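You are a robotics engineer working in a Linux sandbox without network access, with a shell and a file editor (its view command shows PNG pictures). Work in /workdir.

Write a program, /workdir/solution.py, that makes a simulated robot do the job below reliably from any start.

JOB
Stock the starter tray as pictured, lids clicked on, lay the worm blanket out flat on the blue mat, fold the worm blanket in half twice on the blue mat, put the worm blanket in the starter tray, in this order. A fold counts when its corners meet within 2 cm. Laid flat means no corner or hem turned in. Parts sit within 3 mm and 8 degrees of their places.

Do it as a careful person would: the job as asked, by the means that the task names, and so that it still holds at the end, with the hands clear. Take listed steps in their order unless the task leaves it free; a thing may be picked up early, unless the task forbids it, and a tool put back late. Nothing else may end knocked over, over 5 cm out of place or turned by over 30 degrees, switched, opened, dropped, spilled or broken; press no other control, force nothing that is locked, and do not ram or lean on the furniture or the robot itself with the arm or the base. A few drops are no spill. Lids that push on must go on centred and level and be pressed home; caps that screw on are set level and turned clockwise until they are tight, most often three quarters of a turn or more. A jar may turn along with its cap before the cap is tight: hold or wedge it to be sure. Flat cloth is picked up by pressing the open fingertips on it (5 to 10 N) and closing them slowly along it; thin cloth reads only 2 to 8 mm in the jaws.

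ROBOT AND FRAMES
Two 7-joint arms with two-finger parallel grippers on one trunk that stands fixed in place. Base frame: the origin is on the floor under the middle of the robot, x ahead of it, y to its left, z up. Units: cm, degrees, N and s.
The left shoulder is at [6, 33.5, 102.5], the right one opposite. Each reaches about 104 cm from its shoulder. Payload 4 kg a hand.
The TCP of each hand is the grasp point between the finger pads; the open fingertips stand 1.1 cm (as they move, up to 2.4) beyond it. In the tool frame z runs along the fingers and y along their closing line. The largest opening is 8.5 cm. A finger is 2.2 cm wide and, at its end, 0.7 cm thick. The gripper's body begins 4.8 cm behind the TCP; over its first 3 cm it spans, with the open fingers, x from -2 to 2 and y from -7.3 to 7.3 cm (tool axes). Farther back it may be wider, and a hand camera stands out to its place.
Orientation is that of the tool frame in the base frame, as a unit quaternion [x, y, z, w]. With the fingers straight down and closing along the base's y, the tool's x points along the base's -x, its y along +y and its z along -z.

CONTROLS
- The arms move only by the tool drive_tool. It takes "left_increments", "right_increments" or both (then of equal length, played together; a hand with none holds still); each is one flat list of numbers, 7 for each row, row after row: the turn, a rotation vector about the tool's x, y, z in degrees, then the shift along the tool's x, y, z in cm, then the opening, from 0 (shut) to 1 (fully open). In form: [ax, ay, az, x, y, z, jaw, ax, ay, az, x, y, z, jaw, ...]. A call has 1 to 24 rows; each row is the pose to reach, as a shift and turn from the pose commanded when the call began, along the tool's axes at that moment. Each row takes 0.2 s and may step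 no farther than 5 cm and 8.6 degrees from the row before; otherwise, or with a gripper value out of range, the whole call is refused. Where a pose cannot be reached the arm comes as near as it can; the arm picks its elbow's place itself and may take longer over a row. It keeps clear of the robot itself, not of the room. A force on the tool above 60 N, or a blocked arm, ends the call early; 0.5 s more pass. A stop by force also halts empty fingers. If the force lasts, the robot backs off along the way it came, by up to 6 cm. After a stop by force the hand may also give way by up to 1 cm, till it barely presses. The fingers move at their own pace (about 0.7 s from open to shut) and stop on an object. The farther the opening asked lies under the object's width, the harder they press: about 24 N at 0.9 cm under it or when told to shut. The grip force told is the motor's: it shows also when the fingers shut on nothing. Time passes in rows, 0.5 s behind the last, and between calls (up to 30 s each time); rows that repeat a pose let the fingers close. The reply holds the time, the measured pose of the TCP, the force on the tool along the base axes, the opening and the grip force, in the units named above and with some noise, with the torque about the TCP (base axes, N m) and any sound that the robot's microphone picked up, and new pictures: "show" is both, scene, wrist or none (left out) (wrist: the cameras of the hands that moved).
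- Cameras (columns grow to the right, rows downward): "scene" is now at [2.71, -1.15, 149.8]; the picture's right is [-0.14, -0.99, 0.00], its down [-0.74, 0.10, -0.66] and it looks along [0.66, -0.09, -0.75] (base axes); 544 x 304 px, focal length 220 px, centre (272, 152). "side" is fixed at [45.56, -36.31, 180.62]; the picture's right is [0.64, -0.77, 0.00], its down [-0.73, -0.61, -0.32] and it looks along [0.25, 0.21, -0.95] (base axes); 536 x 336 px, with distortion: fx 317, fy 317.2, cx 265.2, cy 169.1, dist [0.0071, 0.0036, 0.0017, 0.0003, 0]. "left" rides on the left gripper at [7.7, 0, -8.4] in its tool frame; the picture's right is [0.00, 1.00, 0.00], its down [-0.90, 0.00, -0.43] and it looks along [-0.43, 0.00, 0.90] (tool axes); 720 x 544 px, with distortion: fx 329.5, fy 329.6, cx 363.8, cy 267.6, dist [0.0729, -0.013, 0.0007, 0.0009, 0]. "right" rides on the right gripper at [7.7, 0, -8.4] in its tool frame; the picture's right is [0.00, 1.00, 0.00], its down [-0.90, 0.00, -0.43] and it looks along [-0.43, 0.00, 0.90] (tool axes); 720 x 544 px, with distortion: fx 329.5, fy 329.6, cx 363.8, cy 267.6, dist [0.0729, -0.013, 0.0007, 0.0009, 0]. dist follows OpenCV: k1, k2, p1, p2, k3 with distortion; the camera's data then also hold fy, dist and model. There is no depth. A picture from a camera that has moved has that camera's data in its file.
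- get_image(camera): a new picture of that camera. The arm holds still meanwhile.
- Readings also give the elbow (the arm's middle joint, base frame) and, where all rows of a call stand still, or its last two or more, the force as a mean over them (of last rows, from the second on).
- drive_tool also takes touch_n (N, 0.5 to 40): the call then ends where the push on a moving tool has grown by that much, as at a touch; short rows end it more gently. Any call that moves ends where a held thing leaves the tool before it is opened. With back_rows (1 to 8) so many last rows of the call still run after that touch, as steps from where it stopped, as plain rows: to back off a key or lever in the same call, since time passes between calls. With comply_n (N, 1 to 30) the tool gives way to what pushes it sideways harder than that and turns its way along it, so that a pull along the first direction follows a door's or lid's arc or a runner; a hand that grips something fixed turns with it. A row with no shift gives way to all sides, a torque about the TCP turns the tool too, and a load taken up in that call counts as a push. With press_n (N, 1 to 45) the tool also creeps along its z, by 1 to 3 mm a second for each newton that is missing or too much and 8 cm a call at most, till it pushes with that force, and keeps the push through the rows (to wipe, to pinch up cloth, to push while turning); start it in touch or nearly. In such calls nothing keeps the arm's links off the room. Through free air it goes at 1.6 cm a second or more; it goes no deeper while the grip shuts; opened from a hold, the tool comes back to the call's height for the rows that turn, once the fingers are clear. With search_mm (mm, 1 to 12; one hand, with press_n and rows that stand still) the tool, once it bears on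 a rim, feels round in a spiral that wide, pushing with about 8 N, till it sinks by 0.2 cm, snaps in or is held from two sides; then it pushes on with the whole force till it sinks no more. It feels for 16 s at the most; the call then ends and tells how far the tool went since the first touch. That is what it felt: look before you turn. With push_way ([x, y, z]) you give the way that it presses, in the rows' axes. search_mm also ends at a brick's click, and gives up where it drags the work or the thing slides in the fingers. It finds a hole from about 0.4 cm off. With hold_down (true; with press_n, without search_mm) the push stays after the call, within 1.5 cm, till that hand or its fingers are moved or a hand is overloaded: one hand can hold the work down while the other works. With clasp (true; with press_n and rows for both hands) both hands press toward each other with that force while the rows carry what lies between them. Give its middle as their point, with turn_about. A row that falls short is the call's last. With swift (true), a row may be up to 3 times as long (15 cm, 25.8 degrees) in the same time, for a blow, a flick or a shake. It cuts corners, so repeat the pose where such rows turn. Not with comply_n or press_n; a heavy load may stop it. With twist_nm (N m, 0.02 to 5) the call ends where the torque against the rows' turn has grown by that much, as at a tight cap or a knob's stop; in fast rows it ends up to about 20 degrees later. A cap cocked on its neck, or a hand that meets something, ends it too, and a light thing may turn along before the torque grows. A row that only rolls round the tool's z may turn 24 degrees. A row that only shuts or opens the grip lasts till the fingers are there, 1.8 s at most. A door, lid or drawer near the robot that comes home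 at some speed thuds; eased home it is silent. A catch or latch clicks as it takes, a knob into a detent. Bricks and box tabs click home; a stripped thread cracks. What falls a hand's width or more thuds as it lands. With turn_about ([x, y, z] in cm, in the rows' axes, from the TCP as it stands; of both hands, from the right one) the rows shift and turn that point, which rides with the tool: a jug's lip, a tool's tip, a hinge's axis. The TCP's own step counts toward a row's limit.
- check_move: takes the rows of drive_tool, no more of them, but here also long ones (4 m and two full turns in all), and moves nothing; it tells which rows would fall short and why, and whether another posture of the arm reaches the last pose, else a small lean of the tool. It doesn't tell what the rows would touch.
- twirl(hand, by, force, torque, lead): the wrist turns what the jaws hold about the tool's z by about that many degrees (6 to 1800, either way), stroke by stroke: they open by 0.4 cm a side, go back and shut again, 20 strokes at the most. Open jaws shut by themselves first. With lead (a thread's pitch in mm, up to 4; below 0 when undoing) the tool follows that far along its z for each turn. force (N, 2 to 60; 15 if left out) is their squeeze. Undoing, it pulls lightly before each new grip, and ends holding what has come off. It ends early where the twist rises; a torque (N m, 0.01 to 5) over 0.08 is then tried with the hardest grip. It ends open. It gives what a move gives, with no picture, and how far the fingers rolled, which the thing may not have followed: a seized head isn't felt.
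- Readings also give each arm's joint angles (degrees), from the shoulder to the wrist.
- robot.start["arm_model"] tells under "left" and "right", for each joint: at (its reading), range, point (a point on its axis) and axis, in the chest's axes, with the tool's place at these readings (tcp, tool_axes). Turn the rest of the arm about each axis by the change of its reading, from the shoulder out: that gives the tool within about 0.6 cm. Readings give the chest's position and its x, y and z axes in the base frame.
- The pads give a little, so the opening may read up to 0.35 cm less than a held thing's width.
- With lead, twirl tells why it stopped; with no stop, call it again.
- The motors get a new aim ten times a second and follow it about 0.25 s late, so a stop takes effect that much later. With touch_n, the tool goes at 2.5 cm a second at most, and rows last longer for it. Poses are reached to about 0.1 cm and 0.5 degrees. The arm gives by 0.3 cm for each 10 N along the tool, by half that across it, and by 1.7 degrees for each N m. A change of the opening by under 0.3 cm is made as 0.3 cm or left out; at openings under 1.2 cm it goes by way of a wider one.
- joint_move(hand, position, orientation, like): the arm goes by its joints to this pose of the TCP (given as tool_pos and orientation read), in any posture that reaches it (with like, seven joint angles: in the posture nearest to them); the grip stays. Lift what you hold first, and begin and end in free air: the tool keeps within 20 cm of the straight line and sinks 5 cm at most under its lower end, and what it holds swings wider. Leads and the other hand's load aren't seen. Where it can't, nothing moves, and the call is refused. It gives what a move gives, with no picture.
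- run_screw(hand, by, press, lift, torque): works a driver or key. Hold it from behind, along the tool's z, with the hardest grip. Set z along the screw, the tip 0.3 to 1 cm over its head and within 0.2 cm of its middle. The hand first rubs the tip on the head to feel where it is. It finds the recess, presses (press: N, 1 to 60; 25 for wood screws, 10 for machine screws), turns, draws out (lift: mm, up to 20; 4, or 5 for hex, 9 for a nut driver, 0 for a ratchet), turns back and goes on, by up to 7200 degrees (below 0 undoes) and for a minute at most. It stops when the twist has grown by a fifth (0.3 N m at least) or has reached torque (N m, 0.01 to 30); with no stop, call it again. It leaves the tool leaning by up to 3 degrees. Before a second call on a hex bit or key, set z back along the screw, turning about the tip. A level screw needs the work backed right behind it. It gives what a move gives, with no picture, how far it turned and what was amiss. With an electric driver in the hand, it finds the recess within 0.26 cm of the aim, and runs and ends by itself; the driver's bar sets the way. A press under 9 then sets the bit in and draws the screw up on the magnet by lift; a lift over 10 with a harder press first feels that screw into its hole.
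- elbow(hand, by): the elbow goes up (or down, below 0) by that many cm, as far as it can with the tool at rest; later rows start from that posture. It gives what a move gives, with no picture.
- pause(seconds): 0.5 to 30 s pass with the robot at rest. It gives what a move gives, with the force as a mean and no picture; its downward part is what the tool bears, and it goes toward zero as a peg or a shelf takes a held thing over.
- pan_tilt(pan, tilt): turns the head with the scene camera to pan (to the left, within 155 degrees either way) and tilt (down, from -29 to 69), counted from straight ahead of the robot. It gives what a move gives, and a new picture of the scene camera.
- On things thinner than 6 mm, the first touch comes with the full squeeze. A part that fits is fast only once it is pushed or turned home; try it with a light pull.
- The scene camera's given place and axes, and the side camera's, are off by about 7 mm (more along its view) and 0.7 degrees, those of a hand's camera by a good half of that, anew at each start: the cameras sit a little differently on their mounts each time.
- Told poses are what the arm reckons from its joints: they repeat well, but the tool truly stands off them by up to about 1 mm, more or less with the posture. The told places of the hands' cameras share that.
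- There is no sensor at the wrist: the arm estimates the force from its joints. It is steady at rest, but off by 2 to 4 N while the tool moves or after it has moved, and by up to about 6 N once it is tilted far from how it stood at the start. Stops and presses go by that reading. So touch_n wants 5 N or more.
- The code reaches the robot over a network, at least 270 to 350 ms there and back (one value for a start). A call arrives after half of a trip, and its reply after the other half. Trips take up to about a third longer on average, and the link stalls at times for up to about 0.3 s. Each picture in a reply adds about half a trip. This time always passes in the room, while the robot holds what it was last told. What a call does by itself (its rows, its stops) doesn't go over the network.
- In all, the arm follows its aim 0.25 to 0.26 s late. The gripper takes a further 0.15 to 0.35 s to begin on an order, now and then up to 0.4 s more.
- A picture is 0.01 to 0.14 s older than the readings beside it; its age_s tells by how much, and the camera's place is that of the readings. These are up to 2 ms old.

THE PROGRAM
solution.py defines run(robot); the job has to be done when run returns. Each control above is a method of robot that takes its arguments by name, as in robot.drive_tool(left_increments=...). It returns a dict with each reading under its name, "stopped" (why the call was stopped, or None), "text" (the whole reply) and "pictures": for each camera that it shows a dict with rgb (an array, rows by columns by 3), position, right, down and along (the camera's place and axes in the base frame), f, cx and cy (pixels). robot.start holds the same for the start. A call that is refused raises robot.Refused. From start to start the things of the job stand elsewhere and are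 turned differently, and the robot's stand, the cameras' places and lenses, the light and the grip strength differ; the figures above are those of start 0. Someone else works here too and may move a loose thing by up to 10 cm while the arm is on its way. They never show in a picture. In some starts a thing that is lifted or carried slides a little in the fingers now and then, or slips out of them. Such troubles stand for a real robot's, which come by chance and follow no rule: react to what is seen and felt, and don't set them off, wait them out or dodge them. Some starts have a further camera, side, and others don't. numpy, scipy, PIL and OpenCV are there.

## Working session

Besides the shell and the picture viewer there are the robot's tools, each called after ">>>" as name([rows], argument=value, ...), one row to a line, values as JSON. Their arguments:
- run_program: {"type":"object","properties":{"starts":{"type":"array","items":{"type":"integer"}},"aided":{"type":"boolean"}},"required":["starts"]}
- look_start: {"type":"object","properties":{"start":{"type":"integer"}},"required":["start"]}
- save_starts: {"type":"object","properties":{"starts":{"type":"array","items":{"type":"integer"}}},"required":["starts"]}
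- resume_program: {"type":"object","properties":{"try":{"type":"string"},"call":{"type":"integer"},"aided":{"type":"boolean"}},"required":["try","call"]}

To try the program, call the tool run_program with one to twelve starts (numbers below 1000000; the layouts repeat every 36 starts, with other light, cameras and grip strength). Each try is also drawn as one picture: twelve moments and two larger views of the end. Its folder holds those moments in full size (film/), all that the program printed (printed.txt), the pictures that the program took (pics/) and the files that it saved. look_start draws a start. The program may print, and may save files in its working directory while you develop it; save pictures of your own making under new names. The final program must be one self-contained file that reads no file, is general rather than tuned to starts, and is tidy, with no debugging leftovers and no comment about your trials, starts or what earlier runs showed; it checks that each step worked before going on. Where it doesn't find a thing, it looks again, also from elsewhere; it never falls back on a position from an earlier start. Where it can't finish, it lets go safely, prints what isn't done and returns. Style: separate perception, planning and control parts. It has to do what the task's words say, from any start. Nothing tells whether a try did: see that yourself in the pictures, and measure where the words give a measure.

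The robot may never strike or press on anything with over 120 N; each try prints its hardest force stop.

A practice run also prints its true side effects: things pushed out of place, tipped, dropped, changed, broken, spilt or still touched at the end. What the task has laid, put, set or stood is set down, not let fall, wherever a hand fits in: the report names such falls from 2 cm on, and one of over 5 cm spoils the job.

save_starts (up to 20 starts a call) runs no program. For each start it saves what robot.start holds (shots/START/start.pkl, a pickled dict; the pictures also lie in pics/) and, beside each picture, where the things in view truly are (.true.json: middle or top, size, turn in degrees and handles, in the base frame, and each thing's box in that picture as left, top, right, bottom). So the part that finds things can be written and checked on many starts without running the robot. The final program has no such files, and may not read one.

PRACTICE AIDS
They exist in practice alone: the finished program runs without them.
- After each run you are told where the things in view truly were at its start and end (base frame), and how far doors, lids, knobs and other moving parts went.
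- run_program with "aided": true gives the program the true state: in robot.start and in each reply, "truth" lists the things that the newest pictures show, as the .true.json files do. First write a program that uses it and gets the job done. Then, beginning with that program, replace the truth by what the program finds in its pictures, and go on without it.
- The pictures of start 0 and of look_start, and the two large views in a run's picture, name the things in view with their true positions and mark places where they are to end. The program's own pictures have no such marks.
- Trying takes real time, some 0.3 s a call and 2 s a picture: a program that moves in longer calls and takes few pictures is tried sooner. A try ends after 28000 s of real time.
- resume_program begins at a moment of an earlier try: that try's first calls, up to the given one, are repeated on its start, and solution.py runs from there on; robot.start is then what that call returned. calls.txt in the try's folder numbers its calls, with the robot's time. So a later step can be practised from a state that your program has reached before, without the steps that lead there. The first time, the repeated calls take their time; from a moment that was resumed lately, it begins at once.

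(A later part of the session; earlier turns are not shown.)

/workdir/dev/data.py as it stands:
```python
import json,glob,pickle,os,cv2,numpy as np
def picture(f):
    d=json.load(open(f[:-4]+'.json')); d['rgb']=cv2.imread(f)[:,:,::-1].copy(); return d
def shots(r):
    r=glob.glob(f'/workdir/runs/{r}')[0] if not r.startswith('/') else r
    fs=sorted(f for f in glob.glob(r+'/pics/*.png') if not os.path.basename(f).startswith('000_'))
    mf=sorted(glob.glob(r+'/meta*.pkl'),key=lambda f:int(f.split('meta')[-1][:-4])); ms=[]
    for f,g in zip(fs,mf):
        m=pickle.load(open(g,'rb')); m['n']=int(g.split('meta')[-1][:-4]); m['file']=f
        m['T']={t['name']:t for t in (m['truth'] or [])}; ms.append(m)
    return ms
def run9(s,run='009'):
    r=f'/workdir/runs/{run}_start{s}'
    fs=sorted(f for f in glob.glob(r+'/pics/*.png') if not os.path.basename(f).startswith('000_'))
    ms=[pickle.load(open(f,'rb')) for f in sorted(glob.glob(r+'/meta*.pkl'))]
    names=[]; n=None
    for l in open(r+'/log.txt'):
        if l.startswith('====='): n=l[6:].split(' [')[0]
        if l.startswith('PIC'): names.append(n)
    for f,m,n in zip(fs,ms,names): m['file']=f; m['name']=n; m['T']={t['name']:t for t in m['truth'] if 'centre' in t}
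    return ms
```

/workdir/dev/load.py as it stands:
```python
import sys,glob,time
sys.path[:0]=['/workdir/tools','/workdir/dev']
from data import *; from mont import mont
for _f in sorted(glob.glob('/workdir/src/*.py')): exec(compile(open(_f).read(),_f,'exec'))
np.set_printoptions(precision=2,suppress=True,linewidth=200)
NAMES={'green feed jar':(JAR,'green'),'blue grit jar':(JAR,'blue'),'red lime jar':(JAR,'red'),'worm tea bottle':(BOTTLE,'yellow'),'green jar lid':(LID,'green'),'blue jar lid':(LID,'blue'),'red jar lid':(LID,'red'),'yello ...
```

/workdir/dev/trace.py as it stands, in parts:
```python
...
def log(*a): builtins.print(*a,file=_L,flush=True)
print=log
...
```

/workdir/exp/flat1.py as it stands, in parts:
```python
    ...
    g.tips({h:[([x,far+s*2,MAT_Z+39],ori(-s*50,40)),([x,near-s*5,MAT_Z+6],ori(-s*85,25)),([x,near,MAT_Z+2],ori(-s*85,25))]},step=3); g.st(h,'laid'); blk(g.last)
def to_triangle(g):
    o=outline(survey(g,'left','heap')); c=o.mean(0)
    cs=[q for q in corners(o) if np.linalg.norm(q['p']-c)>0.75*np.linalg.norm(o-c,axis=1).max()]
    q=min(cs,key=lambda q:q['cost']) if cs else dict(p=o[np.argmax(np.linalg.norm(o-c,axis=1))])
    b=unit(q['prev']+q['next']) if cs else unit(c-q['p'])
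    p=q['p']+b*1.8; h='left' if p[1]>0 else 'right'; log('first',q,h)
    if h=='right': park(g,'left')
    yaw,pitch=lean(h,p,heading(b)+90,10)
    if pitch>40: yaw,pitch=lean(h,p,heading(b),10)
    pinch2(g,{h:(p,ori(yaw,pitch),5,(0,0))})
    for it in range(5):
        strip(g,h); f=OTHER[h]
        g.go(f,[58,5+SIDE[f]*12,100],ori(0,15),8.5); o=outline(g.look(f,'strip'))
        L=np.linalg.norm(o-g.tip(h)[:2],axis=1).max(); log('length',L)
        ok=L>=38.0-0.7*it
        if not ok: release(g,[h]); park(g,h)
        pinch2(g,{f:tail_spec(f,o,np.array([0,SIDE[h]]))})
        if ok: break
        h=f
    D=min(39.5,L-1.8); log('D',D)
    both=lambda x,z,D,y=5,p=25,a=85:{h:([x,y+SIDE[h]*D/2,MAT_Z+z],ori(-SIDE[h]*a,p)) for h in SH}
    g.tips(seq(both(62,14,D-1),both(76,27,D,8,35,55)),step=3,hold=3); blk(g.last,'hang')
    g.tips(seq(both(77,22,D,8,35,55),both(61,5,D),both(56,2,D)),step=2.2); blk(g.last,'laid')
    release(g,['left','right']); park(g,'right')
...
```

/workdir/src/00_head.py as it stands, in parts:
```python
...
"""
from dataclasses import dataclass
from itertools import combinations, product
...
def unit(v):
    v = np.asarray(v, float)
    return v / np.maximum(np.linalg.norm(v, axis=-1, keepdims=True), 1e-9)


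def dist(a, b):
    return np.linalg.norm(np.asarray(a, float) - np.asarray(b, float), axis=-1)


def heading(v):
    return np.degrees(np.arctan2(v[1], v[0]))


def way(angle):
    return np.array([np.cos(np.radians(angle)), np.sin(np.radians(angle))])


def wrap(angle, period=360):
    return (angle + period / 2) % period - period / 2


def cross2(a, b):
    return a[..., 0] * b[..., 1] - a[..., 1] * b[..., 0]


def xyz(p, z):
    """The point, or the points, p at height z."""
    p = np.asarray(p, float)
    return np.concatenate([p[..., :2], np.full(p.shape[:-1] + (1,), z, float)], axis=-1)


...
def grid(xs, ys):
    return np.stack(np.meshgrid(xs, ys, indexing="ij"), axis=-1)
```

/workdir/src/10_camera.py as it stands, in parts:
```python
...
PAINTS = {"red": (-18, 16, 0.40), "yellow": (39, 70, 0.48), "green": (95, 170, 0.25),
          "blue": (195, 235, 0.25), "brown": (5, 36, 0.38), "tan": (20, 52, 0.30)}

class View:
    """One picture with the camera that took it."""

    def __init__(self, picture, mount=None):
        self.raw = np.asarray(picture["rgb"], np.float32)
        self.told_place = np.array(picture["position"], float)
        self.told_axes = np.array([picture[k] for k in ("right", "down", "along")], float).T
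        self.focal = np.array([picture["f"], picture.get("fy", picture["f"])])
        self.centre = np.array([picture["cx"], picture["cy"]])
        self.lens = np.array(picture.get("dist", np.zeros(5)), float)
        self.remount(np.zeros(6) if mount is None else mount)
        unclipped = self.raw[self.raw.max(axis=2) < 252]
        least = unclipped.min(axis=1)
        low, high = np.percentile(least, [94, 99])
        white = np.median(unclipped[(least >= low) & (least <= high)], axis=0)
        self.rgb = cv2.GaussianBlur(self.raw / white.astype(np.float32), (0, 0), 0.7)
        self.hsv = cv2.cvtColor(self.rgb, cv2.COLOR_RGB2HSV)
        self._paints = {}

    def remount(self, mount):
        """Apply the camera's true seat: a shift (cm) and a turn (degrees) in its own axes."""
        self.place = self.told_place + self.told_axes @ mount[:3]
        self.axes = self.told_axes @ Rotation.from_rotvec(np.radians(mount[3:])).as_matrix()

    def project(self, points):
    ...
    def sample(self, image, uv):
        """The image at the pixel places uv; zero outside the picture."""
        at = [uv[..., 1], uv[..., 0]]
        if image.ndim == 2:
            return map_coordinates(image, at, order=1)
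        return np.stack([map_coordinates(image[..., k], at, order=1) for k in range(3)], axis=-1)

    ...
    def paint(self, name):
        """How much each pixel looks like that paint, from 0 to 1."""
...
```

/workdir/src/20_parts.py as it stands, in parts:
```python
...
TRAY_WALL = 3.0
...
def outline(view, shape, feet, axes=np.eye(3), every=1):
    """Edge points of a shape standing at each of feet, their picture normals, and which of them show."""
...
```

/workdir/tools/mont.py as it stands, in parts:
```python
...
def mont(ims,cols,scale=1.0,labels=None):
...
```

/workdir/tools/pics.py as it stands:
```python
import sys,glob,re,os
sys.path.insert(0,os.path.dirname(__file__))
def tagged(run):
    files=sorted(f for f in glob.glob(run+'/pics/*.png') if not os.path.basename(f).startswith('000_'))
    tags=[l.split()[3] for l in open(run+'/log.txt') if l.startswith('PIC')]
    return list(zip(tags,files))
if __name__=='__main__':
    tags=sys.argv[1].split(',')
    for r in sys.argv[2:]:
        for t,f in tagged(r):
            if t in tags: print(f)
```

>>> resume_program(try="011_start12", call=3, aided=true)

```text
start 12: the program ran to its end; ended at 23 s after 5 calls; force stops 0; side effects: none; picture: runs/012_start12/film.png
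truly, at the start (base frame, cm): green feed jar middle [61.7, -18.3, 76.7], turned -76.0 degrees; blue grit jar middle [62.5, -25.0, 76.7], turned -90.0 degrees; red lime jar middle [54.8, -25.3, 76.7], turned 126.0 degrees; worm tea bottle middle [61.4, -43.2, 78.2], turned -140.0 degrees; green jar lid middle [59.0, -34.6, 74.7], turned -7.0 degrees; blue jar lid middle [52.3, -41.7, 74.7], turned 125.0 degrees; red jar lid middle [54.4, -18.6, 74.7], turned -18.0 degrees; yellow bottle cap middle [51.8, -7.8, 74.8], turned -147.0 degrees; worm blanket middle [65.1, 13.2, 76.0], its own corners [[63.4, 16.2, 74.3], [64.4, 1.2, 74.4], [64.3, 21.0, 77.0], [64.8, 27.5, 74.3]], 25% lying open; blue mat top [71.5, 9.5, 74.2], turned -90.0 degrees; starter tray top [78.0, -26.3, 74.4], turned -90.0 degrees; starter tray middle [78.0, -29.5, 75.5], turned -90.0 degrees; red bug viewer middle [57.5, 36.0, 76.0], turned -90.0 degrees
truly, at the end (base frame, cm): green feed jar middle [61.7, -18.3, 76.7], turned -76.0 degrees; blue grit jar middle [62.5, -25.0, 76.7], turned -90.0 degrees; red lime jar middle [54.8, -25.3, 76.7], turned 126.0 degrees; worm tea bottle middle [61.4, -43.2, 78.2], turned -140.0 degrees; green jar lid middle [59.0, -34.6, 74.7], turned -7.0 degrees; blue jar lid middle [52.3, -41.7, 74.7], turned 125.0 degrees; red jar lid middle [54.4, -18.6, 74.7], turned -18.0 degrees; yellow bottle cap middle [51.8, -7.8, 74.8], turned -147.0 degrees; worm blanket middle [65.1, 13.2, 76.0], its own corners [[63.4, 16.2, 74.3], [64.4, 1.2, 74.4], [64.3, 21.0, 77.0], [64.8, 27.5, 74.3]], 25% lying open; blue mat top [71.5, 9.5, 74.2], turned -90.0 degrees; starter tray top [78.0, -26.3, 74.4], turned -90.0 degrees; red bug viewer middle [57.5, 36.0, 76.0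], turned -90.0 degrees; yellow bug viewer middle [57.5, 44.5, 76.0], turned -90.0 degrees; green t-shirt middle [76.2, 41.9, 76.6], its own corners (two of the hem, then the upper outer ends) [[78.0, 41.1, 74.1], [74.6, 47.0, 74.1], [72.4, 50.6, 74.5], [82.8, 34.6, 74.1]], the middle of its top edge [76.2, 53.4, 74.1], 23% lying open; starter tray middle [78.0, -29.5, 75.5], turned -90.0 degrees
```

>>> resume_program(try="011_start13", call=3, aided=true)

```text
start 13: the program ran to its end; ended at 21 s after 5 calls; force stops 0; side effects: none; picture: runs/013_start13/film.png
truly, at the start (base frame, cm): green feed jar middle [62.6, -15.1, 76.7], turned -8.0 degrees; blue grit jar middle [52.2, 1.6, 76.9], turned -111.0 degrees; red lime jar middle [63.2, -46.0, 76.7], turned -149.0 degrees; worm tea bottle middle [63.3, -40.0, 78.2], turned 11.0 degrees; green jar lid middle [56.6, -31.1, 74.7], turned 81.0 degrees; blue jar lid middle [56.8, -38.1, 74.7], turned -19.0 degrees; red jar lid middle [59.7, -24.4, 74.7], turned -109.0 degrees; yellow bottle cap middle [56.4, -18.6, 74.8], turned 24.0 degrees; worm blanket middle [65.8, 6.7, 76.2], its own corners [[66.0, 10.8, 74.3], [58.1, -1.7, 76.2], [71.4, 11.2, 78.8], [71.8, 18.0, 74.3]], 25% lying open; blue mat top [71.5, 9.5, 74.2], turned -90.0 degrees; starter tray top [78.0, -26.3, 74.4], turned -90.0 degrees; starter tray middle [78.0, -29.5, 75.5], turned -90.0 degrees; red bug viewer middle [57.5, 36.0, 76.0], turned -90.0 degrees
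truly, at the end (base frame, cm): green feed jar middle [62.6, -15.1, 76.7], turned -8.0 degrees; blue grit jar middle [52.2, 1.6, 76.9], turned -111.0 degrees; red lime jar middle [63.2, -46.0, 76.7], turned -149.0 degrees; worm tea bottle middle [63.3, -40.0, 78.2], turned 11.0 degrees; green jar lid middle [56.6, -31.1, 74.7], turned 81.0 degrees; blue jar lid middle [56.8, -38.1, 74.7], turned -19.0 degrees; red jar lid middle [59.7, -24.4, 74.7], turned -109.0 degrees; yellow bottle cap middle [56.4, -18.6, 74.8], turned 24.0 degrees; worm blanket middle [65.8, 6.7, 76.2], its own corners [[66.0, 10.8, 74.3], [58.1, -1.7, 76.2], [71.4, 11.2, 78.8], [71.8, 18.0, 74.3]], 25% lying open; blue mat top [71.5, 9.5, 74.2], turned -90.0 degrees; starter tray top [78.0, -26.3, 74.4], turned -90.0 degrees; red bug viewer middle [57.5, 36.0, 76.0], turned -90.0 degrees; yellow bug viewer middle [57.5, 44.5, 76.0], turned -90.0 degrees; green t-shirt middle [76.2, 41.9, 76.6], its own corners (two of the hem, then the upper outer ends) [[78.0, 41.1, 74.1], [74.6, 47.0, 74.1], [72.4, 50.6, 74.5], [82.8, 34.6, 74.1]], the middle of its top edge [76.2, 53.4, 74.1], 23% lying open; starter tray middle [78.0, -29.5, 75.5], turned -90.0 degrees
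```

```bash
cd /workdir; ls -t runs | head -3; for r in $(ls -t runs | head -2); do grep wall runs/$r/log.txt | cut -c1-20; done; cat runs/$(ls -t runs | head -1)/log.txt | cut -c1-1500
```

```text
013_start13
012_start12
011_start13
wall 17:58:53 ['stop
wall 17:58:59
wall 17:57:44 ['stop
wall 17:57:51
wall 17:58:53 ['stopped', 'text', 't', 'left_tool_pos', 'left_orientation', 'left_wrist_force', 'left_torque', 'left_gripper_width', 'left_grip_force', 'left_joint angles', 'left_elbow', 'right_tool_pos', 'right_orientation', 'right_wrist_force', 'right_torque', 'right_gripper_width', 'right_grip_force', 'right_joint angles', 'right_elbow', "right joints allow a turn about the tool's z of", 'chest position', 'chest axes', 'head pan, tilt', 'truth', 'pictures', 'arm_model']
ok 0.6 {'stopped': None, 'text': 'every row is in reach', 'every row is in reach': '', 'pictures': {}}
far 1.2 {'stopped': None, 'text': 'left hand would fall short: row 2 (row 2: joint 4 at its end (1 is at the shoulder); short by 24.6 cm and 23.0 degrees; no clear posture reaches the last pose from here)', 'left hand would fall short': 'row 2 (row 2: joint 4 at its end (1 is at the shoulder); short by 24.6 cm and 23.0 degrees; no clear posture reaches the last pose from here)', 'pictures': {}}
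clash 1.9 {'stopped': None, 'text': 'left hand would fall short: row 2 (row 2: the arm would meet the other arm; short by 2.2 cm and 0.0 degrees; another posture of the arm reaches the last pose)\nright hand would fall short: row 2 (row 2: the arm would meet the other arm; short by 2.3 cm and 0.0 degrees; another posture of the arm reaches the last pose)', 'left hand would fall short': 'row 2 (row 2: the arm would meet the other arm; short by 2.2 cm and 0.0 degrees; another posture of the arm reaches the last pose)', 'right hand would fall short': 'row 2 (row 2: the arm would meet the other arm; short by 2.3 cm and 0.0 degrees; another posture of the arm reaches the last pose)', 'pictures': {}}
1 t19/5 unwind:464<main<run  l[ 52.01  31.98 104.  ] F[0 0 1] w8.51 g0    | B [[66.0, 10.8, 74.3], [58.1, -1.7, 76.2], [71.4, 11.2, 78.8], [71.8, 18.0, 74.3]] open 0.25 top 80.0
2 t21/7 unwind:464<main<run  r[ 51.96 -21.94 103.95] F[ 0 -1  0] w8.51 g0   
{'stopped': None, 'text': 't: 21.2\nleft_tool_pos: [52.0, 31.97, 103.99]\nleft_orientation: [0.991, -0.001, 0.131, -0.001]\nleft_wrist_force: [-0.1, 0.1, 0.2]\nleft_torque: [-0.1, 0.1, 0.03]\nleft_gripper_width: 8.51\nleft_grip_force: 0.0\nleft_joint angles: [0.8, 11.1, -0.7, 97.2, 0.6, 56.5, -1.6]\nleft_elbow: [14.12, 33.4, 143.79]\nright_tool_pos: [51.96, -21.94, 103.95]\nright_orientation: [0.991, 0.001, 0.13, -0.001]\nright_wrist_force: [0.1, -1.2, 0.4]\nright_torque: [0.25, -0.12, 0.22]\nright_gripper_width: 8.51\nright_grip_force: 0.0\nright_joint angles: [17.5, 13.1, 1.9, 94.7, 4.0, 57.8, -17.2]\nright_elbow: [15.31, -30.7, 143.5]\nchest position: [0.01, -0.0, 102.48]\nchest axes: [[1.0, 0.0, 0.0], [0.0, 1.0, 0.0], [0.0, 0.0, 1.0]]\nhead pan, tilt: [-13.6, 51.9]', 't': 21.2, 'left_tool_pos': [52.0, 31.97, 103.99], 'left_orientation':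 [0.991, -0.001, 0.131, -0.001], 'left_wrist_force': [-0.1, 0.1, 0.2], 'left_torque': [-0.1, 0.1, 0.03], 'left_gripper_width': 8.51, 'left_grip_force': 0.0, 'left_joint angles': [0.8, 11.1, -0.7, 97.2, 0.6, 56.5, -1.6], 'left_elbow': [14.12, 33.4, 143.79], 'right_tool_pos': [51.96, -21.94, 103.95], 'right_orientation': [0.991, 0.001, 0.13, -0.001], 'right_wrist_force': [0.1, -1.2, 0.4], 'right_torque': [0.25, -0.12, 0.22], 'right_gripper_width': 8.51, 'right_grip_force': 0.0, 'right_joint angles': [17.5, 13.1, 1.9, 94.7, 4.0, 57.8, -17.2], 'right_elbow': [15.31, -30.7, 143.5], 'chest position': [0.01, -0.0, 102.48], 'chest axes': [[1.0, 0.0
wall 17:58:59
```

```bash
cd /workdir
python - <<'E'
s=open('/workdir/src/10_camera.py').read()
s=s.replace('''          "blue": (195, 235, 0.25), "brown": (5, 36, 0.38), "tan": (20, 52, 0.30)}''','''          "blue": (195, 235, 0.25), "brown": (5, 36, 0.38)}''')
s=s.replace('''    def __init__(self, picture, mount=None):''','''    def __init__(self, picture, mount=None, cast=None):''')
s=s.replace('''        self.rgb = cv2.GaussianBlur(self.raw / white.astype(np.float32), (0, 0), 0.7)
''','''        self.cast = white / white.mean() if cast is None else cast
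        self.rgb = cv2.GaussianBlur(self.raw / (self.cast * white.mean()).astype(np.float32), (0, 0), 0.7)
''')
open('/workdir/src/10_camera.py','w').write(s)
s=open('/workdir/src/00_head.py').read()
s=s.replace('''def cross2(a, b):''','''def square(v):
    """v turned a quarter to the left."""
    return np.array([-v[1], v[0]])


def cross2(a, b):''')
s=s.replace("from dataclasses import dataclass","from dataclasses import dataclass, replace")
open('/workdir/src/00_head.py','w').write(s)
E
cat > src/30_cloth.py <<'E'
# ======================================================================== perception: mat and blanket

CELL = 0.1                  # of the charts, which show the table from straight above
MAT_THICK = 0.2
LONG, SHORT = 36.3, 26.2    # the blanket's hems


@dataclass
class Mat:
    centre: np.ndarray
    half: np.ndarray        # half its depth and half its width
    angle: float
    z: float

    @property
    def axes(self):
        return np.array([way(self.angle), square(way(self.angle))])

    def at(self, ahead, left):
        return self.centre + np.array([ahead, left]) @ self.axes

    def margin(self, p):
        """How far inside the mat's border p lies."""
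        return (self.half - np.abs((p[..., :2] - self.centre) @ self.axes.T)).min(axis=-1)

    def border(self):
        """Points along the straight parts of the border, and the outward ways there."""
        runs = np.linspace(-0.88, 0.88, 30)
        sides = [(s, t, s, 0) for s in (1, -1) for t in runs] + [(t, s, 0, s) for s in (1, -1) for t in runs]
        sides = np.array(sides)
        return xyz(self.centre + (sides[:, :2] * self.half) @ self.axes, self.z), xyz(sides[:, 2:] @ self.axes, 0)


def chart_places(low, high):
    return grid(np.arange(low[0], high[0], CELL), np.arange(low[1], high[1], CELL))


def patches(mask, places):
    """Outlines of the patches of a chart, the largest first."""
    mask = cv2.morphologyEx(mask.astype(np.uint8), cv2.MORPH_OPEN, np.ones((3, 3)))
    contours = sorted(cv2.findContours(mask, cv2.RETR_EXTERNAL, cv2.CHAIN_APPROX_NONE)[0], key=cv2.contourArea)
    return [places[c[:, 0, 1], c[:, 0, 0]] for c in reversed(contours)]


def area(polygon):
    """Positive for a polygon that runs counterclockwise."""
    return cross2(polygon, np.roll(polygon, -1, axis=0)).sum() / 2


def find_mat(view, z, region):
    places = chart_places(region[::2], region[1::2])
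    blue = view.sample(view.paint("blue"), view.project(xyz(places, z))) > 0.5
    large = [patch for patch in patches(blue, places) if abs(area(patch)) > 60]
    if not large:
        return None
    centre, size, angle = cv2.minAreaRect(np.concatenate(large).astype(np.float32))
    if min(size) < SHORT or max(size) < LONG:
        return None
    size = size if abs(wrap(angle, 180)) <= 45 else size[::-1]
    return Mat(np.array(centre), np.array(size) / 2, wrap(angle, 90), z)


def seat_on_mat(mat, seated, unseated):
    """From the mat's border as a seated camera and another one see it: the exact mat, and the other's seat."""
    def unpack(x):
        for view in unseated:
            view.remount(x[:6])
        return Mat(x[6:8], x[8:10], x[10], mat.z)

    def marks_of(view, points, outward, span):
        uv = view.project(points)
        normals = unit(view.project(points + 0.1 * outward) - uv)
        pixels, strength = view.edges(uv, normals, span)
        inside, outside = (pixels + s * 3 * normals for s in (-1, 1))
        good = ((strength > 0.04) & (view.sample(view.paint("blue"), inside) > 0.5)
                & (view.sample(view.paint("white"), outside) > 0.5) & (view.sample(view.hsv[..., 2], outside) > 0.45))
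        return view, good, pixels[good], normals[good]

    def residuals(x):
        points = unpack(x).border()[0]
        return np.concatenate([((view.project(points[good]) - pixels) * normals).sum(axis=-1)
                               for view, good, pixels, normals in marks] + [2 * x[:6]])

    x = np.r_[np.zeros(6), mat.centre, mat.half, mat.angle]
    for span in (12, 4):
        marks = [marks_of(view, *unpack(x).border(), span) for view in seated + unseated]
        fit = least_squares(residuals, x, loss="soft_l1", f_scale=0.5)
        x = fit.x
    if min(good.sum() for _, good, _, _ in marks) < 25 or np.median(np.abs(fit.fun)) > 0.6:
        return None
    return unpack(x), x[:6]


def blanket_chart(view, mat, places, z):
    """Where the picture shows the blanket's warm colour; the blue mat allows a lower threshold."""
    red, green, blue = np.moveaxis(view.sample(view.rgb, view.project(xyz(places, z))) + 0.01, -1, 0)
    warmth = cv2.GaussianBlur(np.log(red / blue), (0, 0), 0.8)
    return (warmth > np.where(mat.margin(places) > 0.3, 0.14, 0.3)) & (red > 0.98 * green)


def find_blanket(view, mat, tray):
    """The blanket's outline, leaving out the tray, whose corners are given; None if there is none."""
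    z = mat.z + 0.25
    places = chart_places(mat.centre - mat.half - (3, 12), mat.centre + mat.half + (3, 8))
    mask = blanket_chart(view, mat, places, z).astype(np.uint8)
    rim = xyz(tray, mat.z + TRAY_WALL) - view.place
    shade = np.concatenate([tray, (view.place + rim * (z - view.place[2]) / rim[:, 2:])[:, :2]])
    shade = shade + 0.7 * unit(shade - shade.mean(axis=0))
    cv2.fillConvexPoly(mask, cv2.convexHull(np.round((shade - places[0, 0])[:, ::-1] / CELL).astype(np.int32)), 0)
    found = patches(mask, places)
    return Outline(found[0]) if found and abs(area(found[0])) > 60 else None


def find_tip(view, mat, corner, reach=2.2):
    """The outermost point of the blanket near a corner, from close by; None if no corner is there."""
    places = chart_places(corner.place - 4, corner.place + 4)
    found = patches(blanket_chart(view, mat, places, mat.z + 0.3), places)
    if not found:
        return None
    out = (corner.place - found[0]) @ corner.inward - 0.25 * np.abs(cross2(found[0] - corner.place, corner.inward))
    tip = found[0][out > out.max() - 0.2].mean(axis=0) - 0.1 * corner.inward
    return tip if dist(tip, corner.place) < reach else None


@dataclass
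class Corner:
    place: np.ndarray
    inward: np.ndarray      # halfway between its two edges
    flaw: float             # 0 for a sharp right angle with straight edges
    index: int              # along the outline


class Outline:
    """The blanket from above: points running counterclockwise, one CELL apart."""

    def __init__(self, contour):
        ring = cv2.approxPolyDP(contour.astype(np.float32), 0.9 * CELL, True)[:, 0].astype(float)
        ring = ring if area(ring) > 0 else ring[::-1]
        ring = np.concatenate([ring, ring[:1]])
        run = np.r_[0, np.cumsum(dist(ring[1:], ring[:-1]))]
        steps = np.arange(0, run[-1], CELL)
        self.points = np.stack([np.interp(steps, run, ring[:, k]) for k in (0, 1)], axis=-1)
        self.cover = area(self.points) / (LONG * SHORT)
        self.centre = self.points.mean(axis=0)

    def stretch(self, start, stop):
        """The points from one index to another, counterclockwise."""
        count = len(self.points)
        return self.points[np.arange(start, start + (stop - start) % count + 1) % count]

    def corner(self, index):
        place = self.points[index]
        edges, feet, wobble = [], [], 0
        for part in (self.stretch(index + 8, index + 55), self.stretch(index - 55, index - 8)):
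            foot = part.mean(axis=0)
            edge = np.linalg.svd(part - foot, full_matrices=False)[2][0]
            edges.append(edge * np.sign(edge @ (foot - place)))
            feet.append(foot)
            wobble = max(wobble, np.abs(cross2(part - foot, edge)).max())
        inward = unit(square(edges[0]) - square(edges[1]) + edges[0] + edges[1])
        blunt = max(cross2(edges[0], place - feet[0]), 0) + max(cross2(place - feet[1], edges[1]), 0)
        angle = (heading(edges[1]) - heading(edges[0])) % 360
        return Corner(place, inward, abs(angle - 90) / 15 + wobble / 0.25 + blunt / 0.3, index)

    def corners(self):
        """All that sticks out at less than 130 degrees, in order along the outline."""
        back, on = (np.roll(self.points, k, axis=0) - self.points for k in (25, -25))
        angles = np.degrees(np.arctan2(cross2(on, back), (on * back).sum(axis=-1))) % 360
        kept = []
        for index in np.argsort(angles):
            if angles[index] < 130 and all(dist(self.points[index], self.points[k]) > 3 for k in kept):
                kept.append(index)
        return [self.corner(index) for index in sorted(kept)]

    def farthest(self, place):
        return self.corner(dist(self.points, place).argmax())

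    def bulge(self, a, b):
        """How far the outline strays from the straight line between two corners."""
        return np.abs(cross2(self.stretch(a.index, b.index) - a.place, unit(b.place - a.place))).max()

    def frame(self):
        """The four corners of a blanket that lies about square, counterclockwise."""
        angle = cv2.minAreaRect(self.points.astype(np.float32))[2]
        found = [self.corner((self.points @ way(angle + 45 + 90 * k)).argmax()) for k in range(4)]
        return [replace(corner, inward=-way(angle + 45 + 90 * k)) for k, corner in enumerate(found)]
E
python - <<'E'
exec(open('/workdir/dev/load.py').read())
from pics import tagged
import ast
tray=np.array([[67.25,-46],[88.75,-46],[88.75,-13],[67.25,-13.]])
def draw(v,o,C,res=0.125):
    xs=np.arange(90,48,-res); ys=np.arange(34,-20,-res)
    uv=v.project(xyz(grid(xs,ys),74.45)).astype(np.float32)
    g=np.clip(cv2.remap(v.rgb,uv[...,0],uv[...,1],cv2.INTER_CUBIC)*250,0,255).astype(np.uint8)[:,:,::-1].copy()
    P=lambda c:(int((34-c[1])/res),int((90-c[0])/res))
    for p in o.points[::3]: g[min(P(p)[1],len(xs)-1),min(max(P(p)[0],0),len(ys)-1)]=0
    for c in o.corners():
        cv2.line(g,P(c.place),P(c.place+2*c.inward),(0,120,0),1); cv2.putText(g,'%.1f'%c.flaw,P(c.place-1*c.inward),0,0.45,(0,0,0))
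    for i,c in enumerate(C): cv2.circle(g,P(c),3,(0,0,255),1)
    cv2.putText(g,'%.2f'%o.cover,(300,20),0,0.5,(0,0,0))
    return g
ims=[]
for s in (0,2,3,5,9):
    r=f'/workdir/runs/008_start{s}'
    L=[l for l in open(r+'/log.txt') if l.startswith('PIC')]; mat=None
    for (t,f),l in zip(tagged(r),L):
        if t in('heap','triangle','pass1','pass2'):
            v=View(picture(f))
            if mat is None: mat=find_mat(v,74.2,(45,100,-25,45)); print(mat)
            t0=time.time(); o=find_blanket(v,mat,tray); ims.append(draw(v,o,ast.literal_eval(l[l.index('[['):])))
print(time.time()-t0)
cv2.imwrite('/workdir/v/a.png',mont(ims,4,1))
E
```

```text
Mat(centre=array([71.5 ,  9.45]), half=array([18.1 , 21.65]), angle=0.0, z=74.2)
Mat(centre=array([71.51,  9.59]), half=array([17.83, 21.3 ]), angle=-0.198944091796875, z=74.2)
Mat(centre=array([71.7 ,  9.05]), half=array([18.2 , 21.75]), angle=0.0, z=74.2)
Mat(centre=array([71.3 ,  9.85]), half=array([17.8 , 21.25]), angle=0.0, z=74.2)
Mat(centre=array([71.74,  9.45]), half=array([17.92, 21.41]), angle=-0.23675537109375, z=74.2)
0.11045074462890625
```

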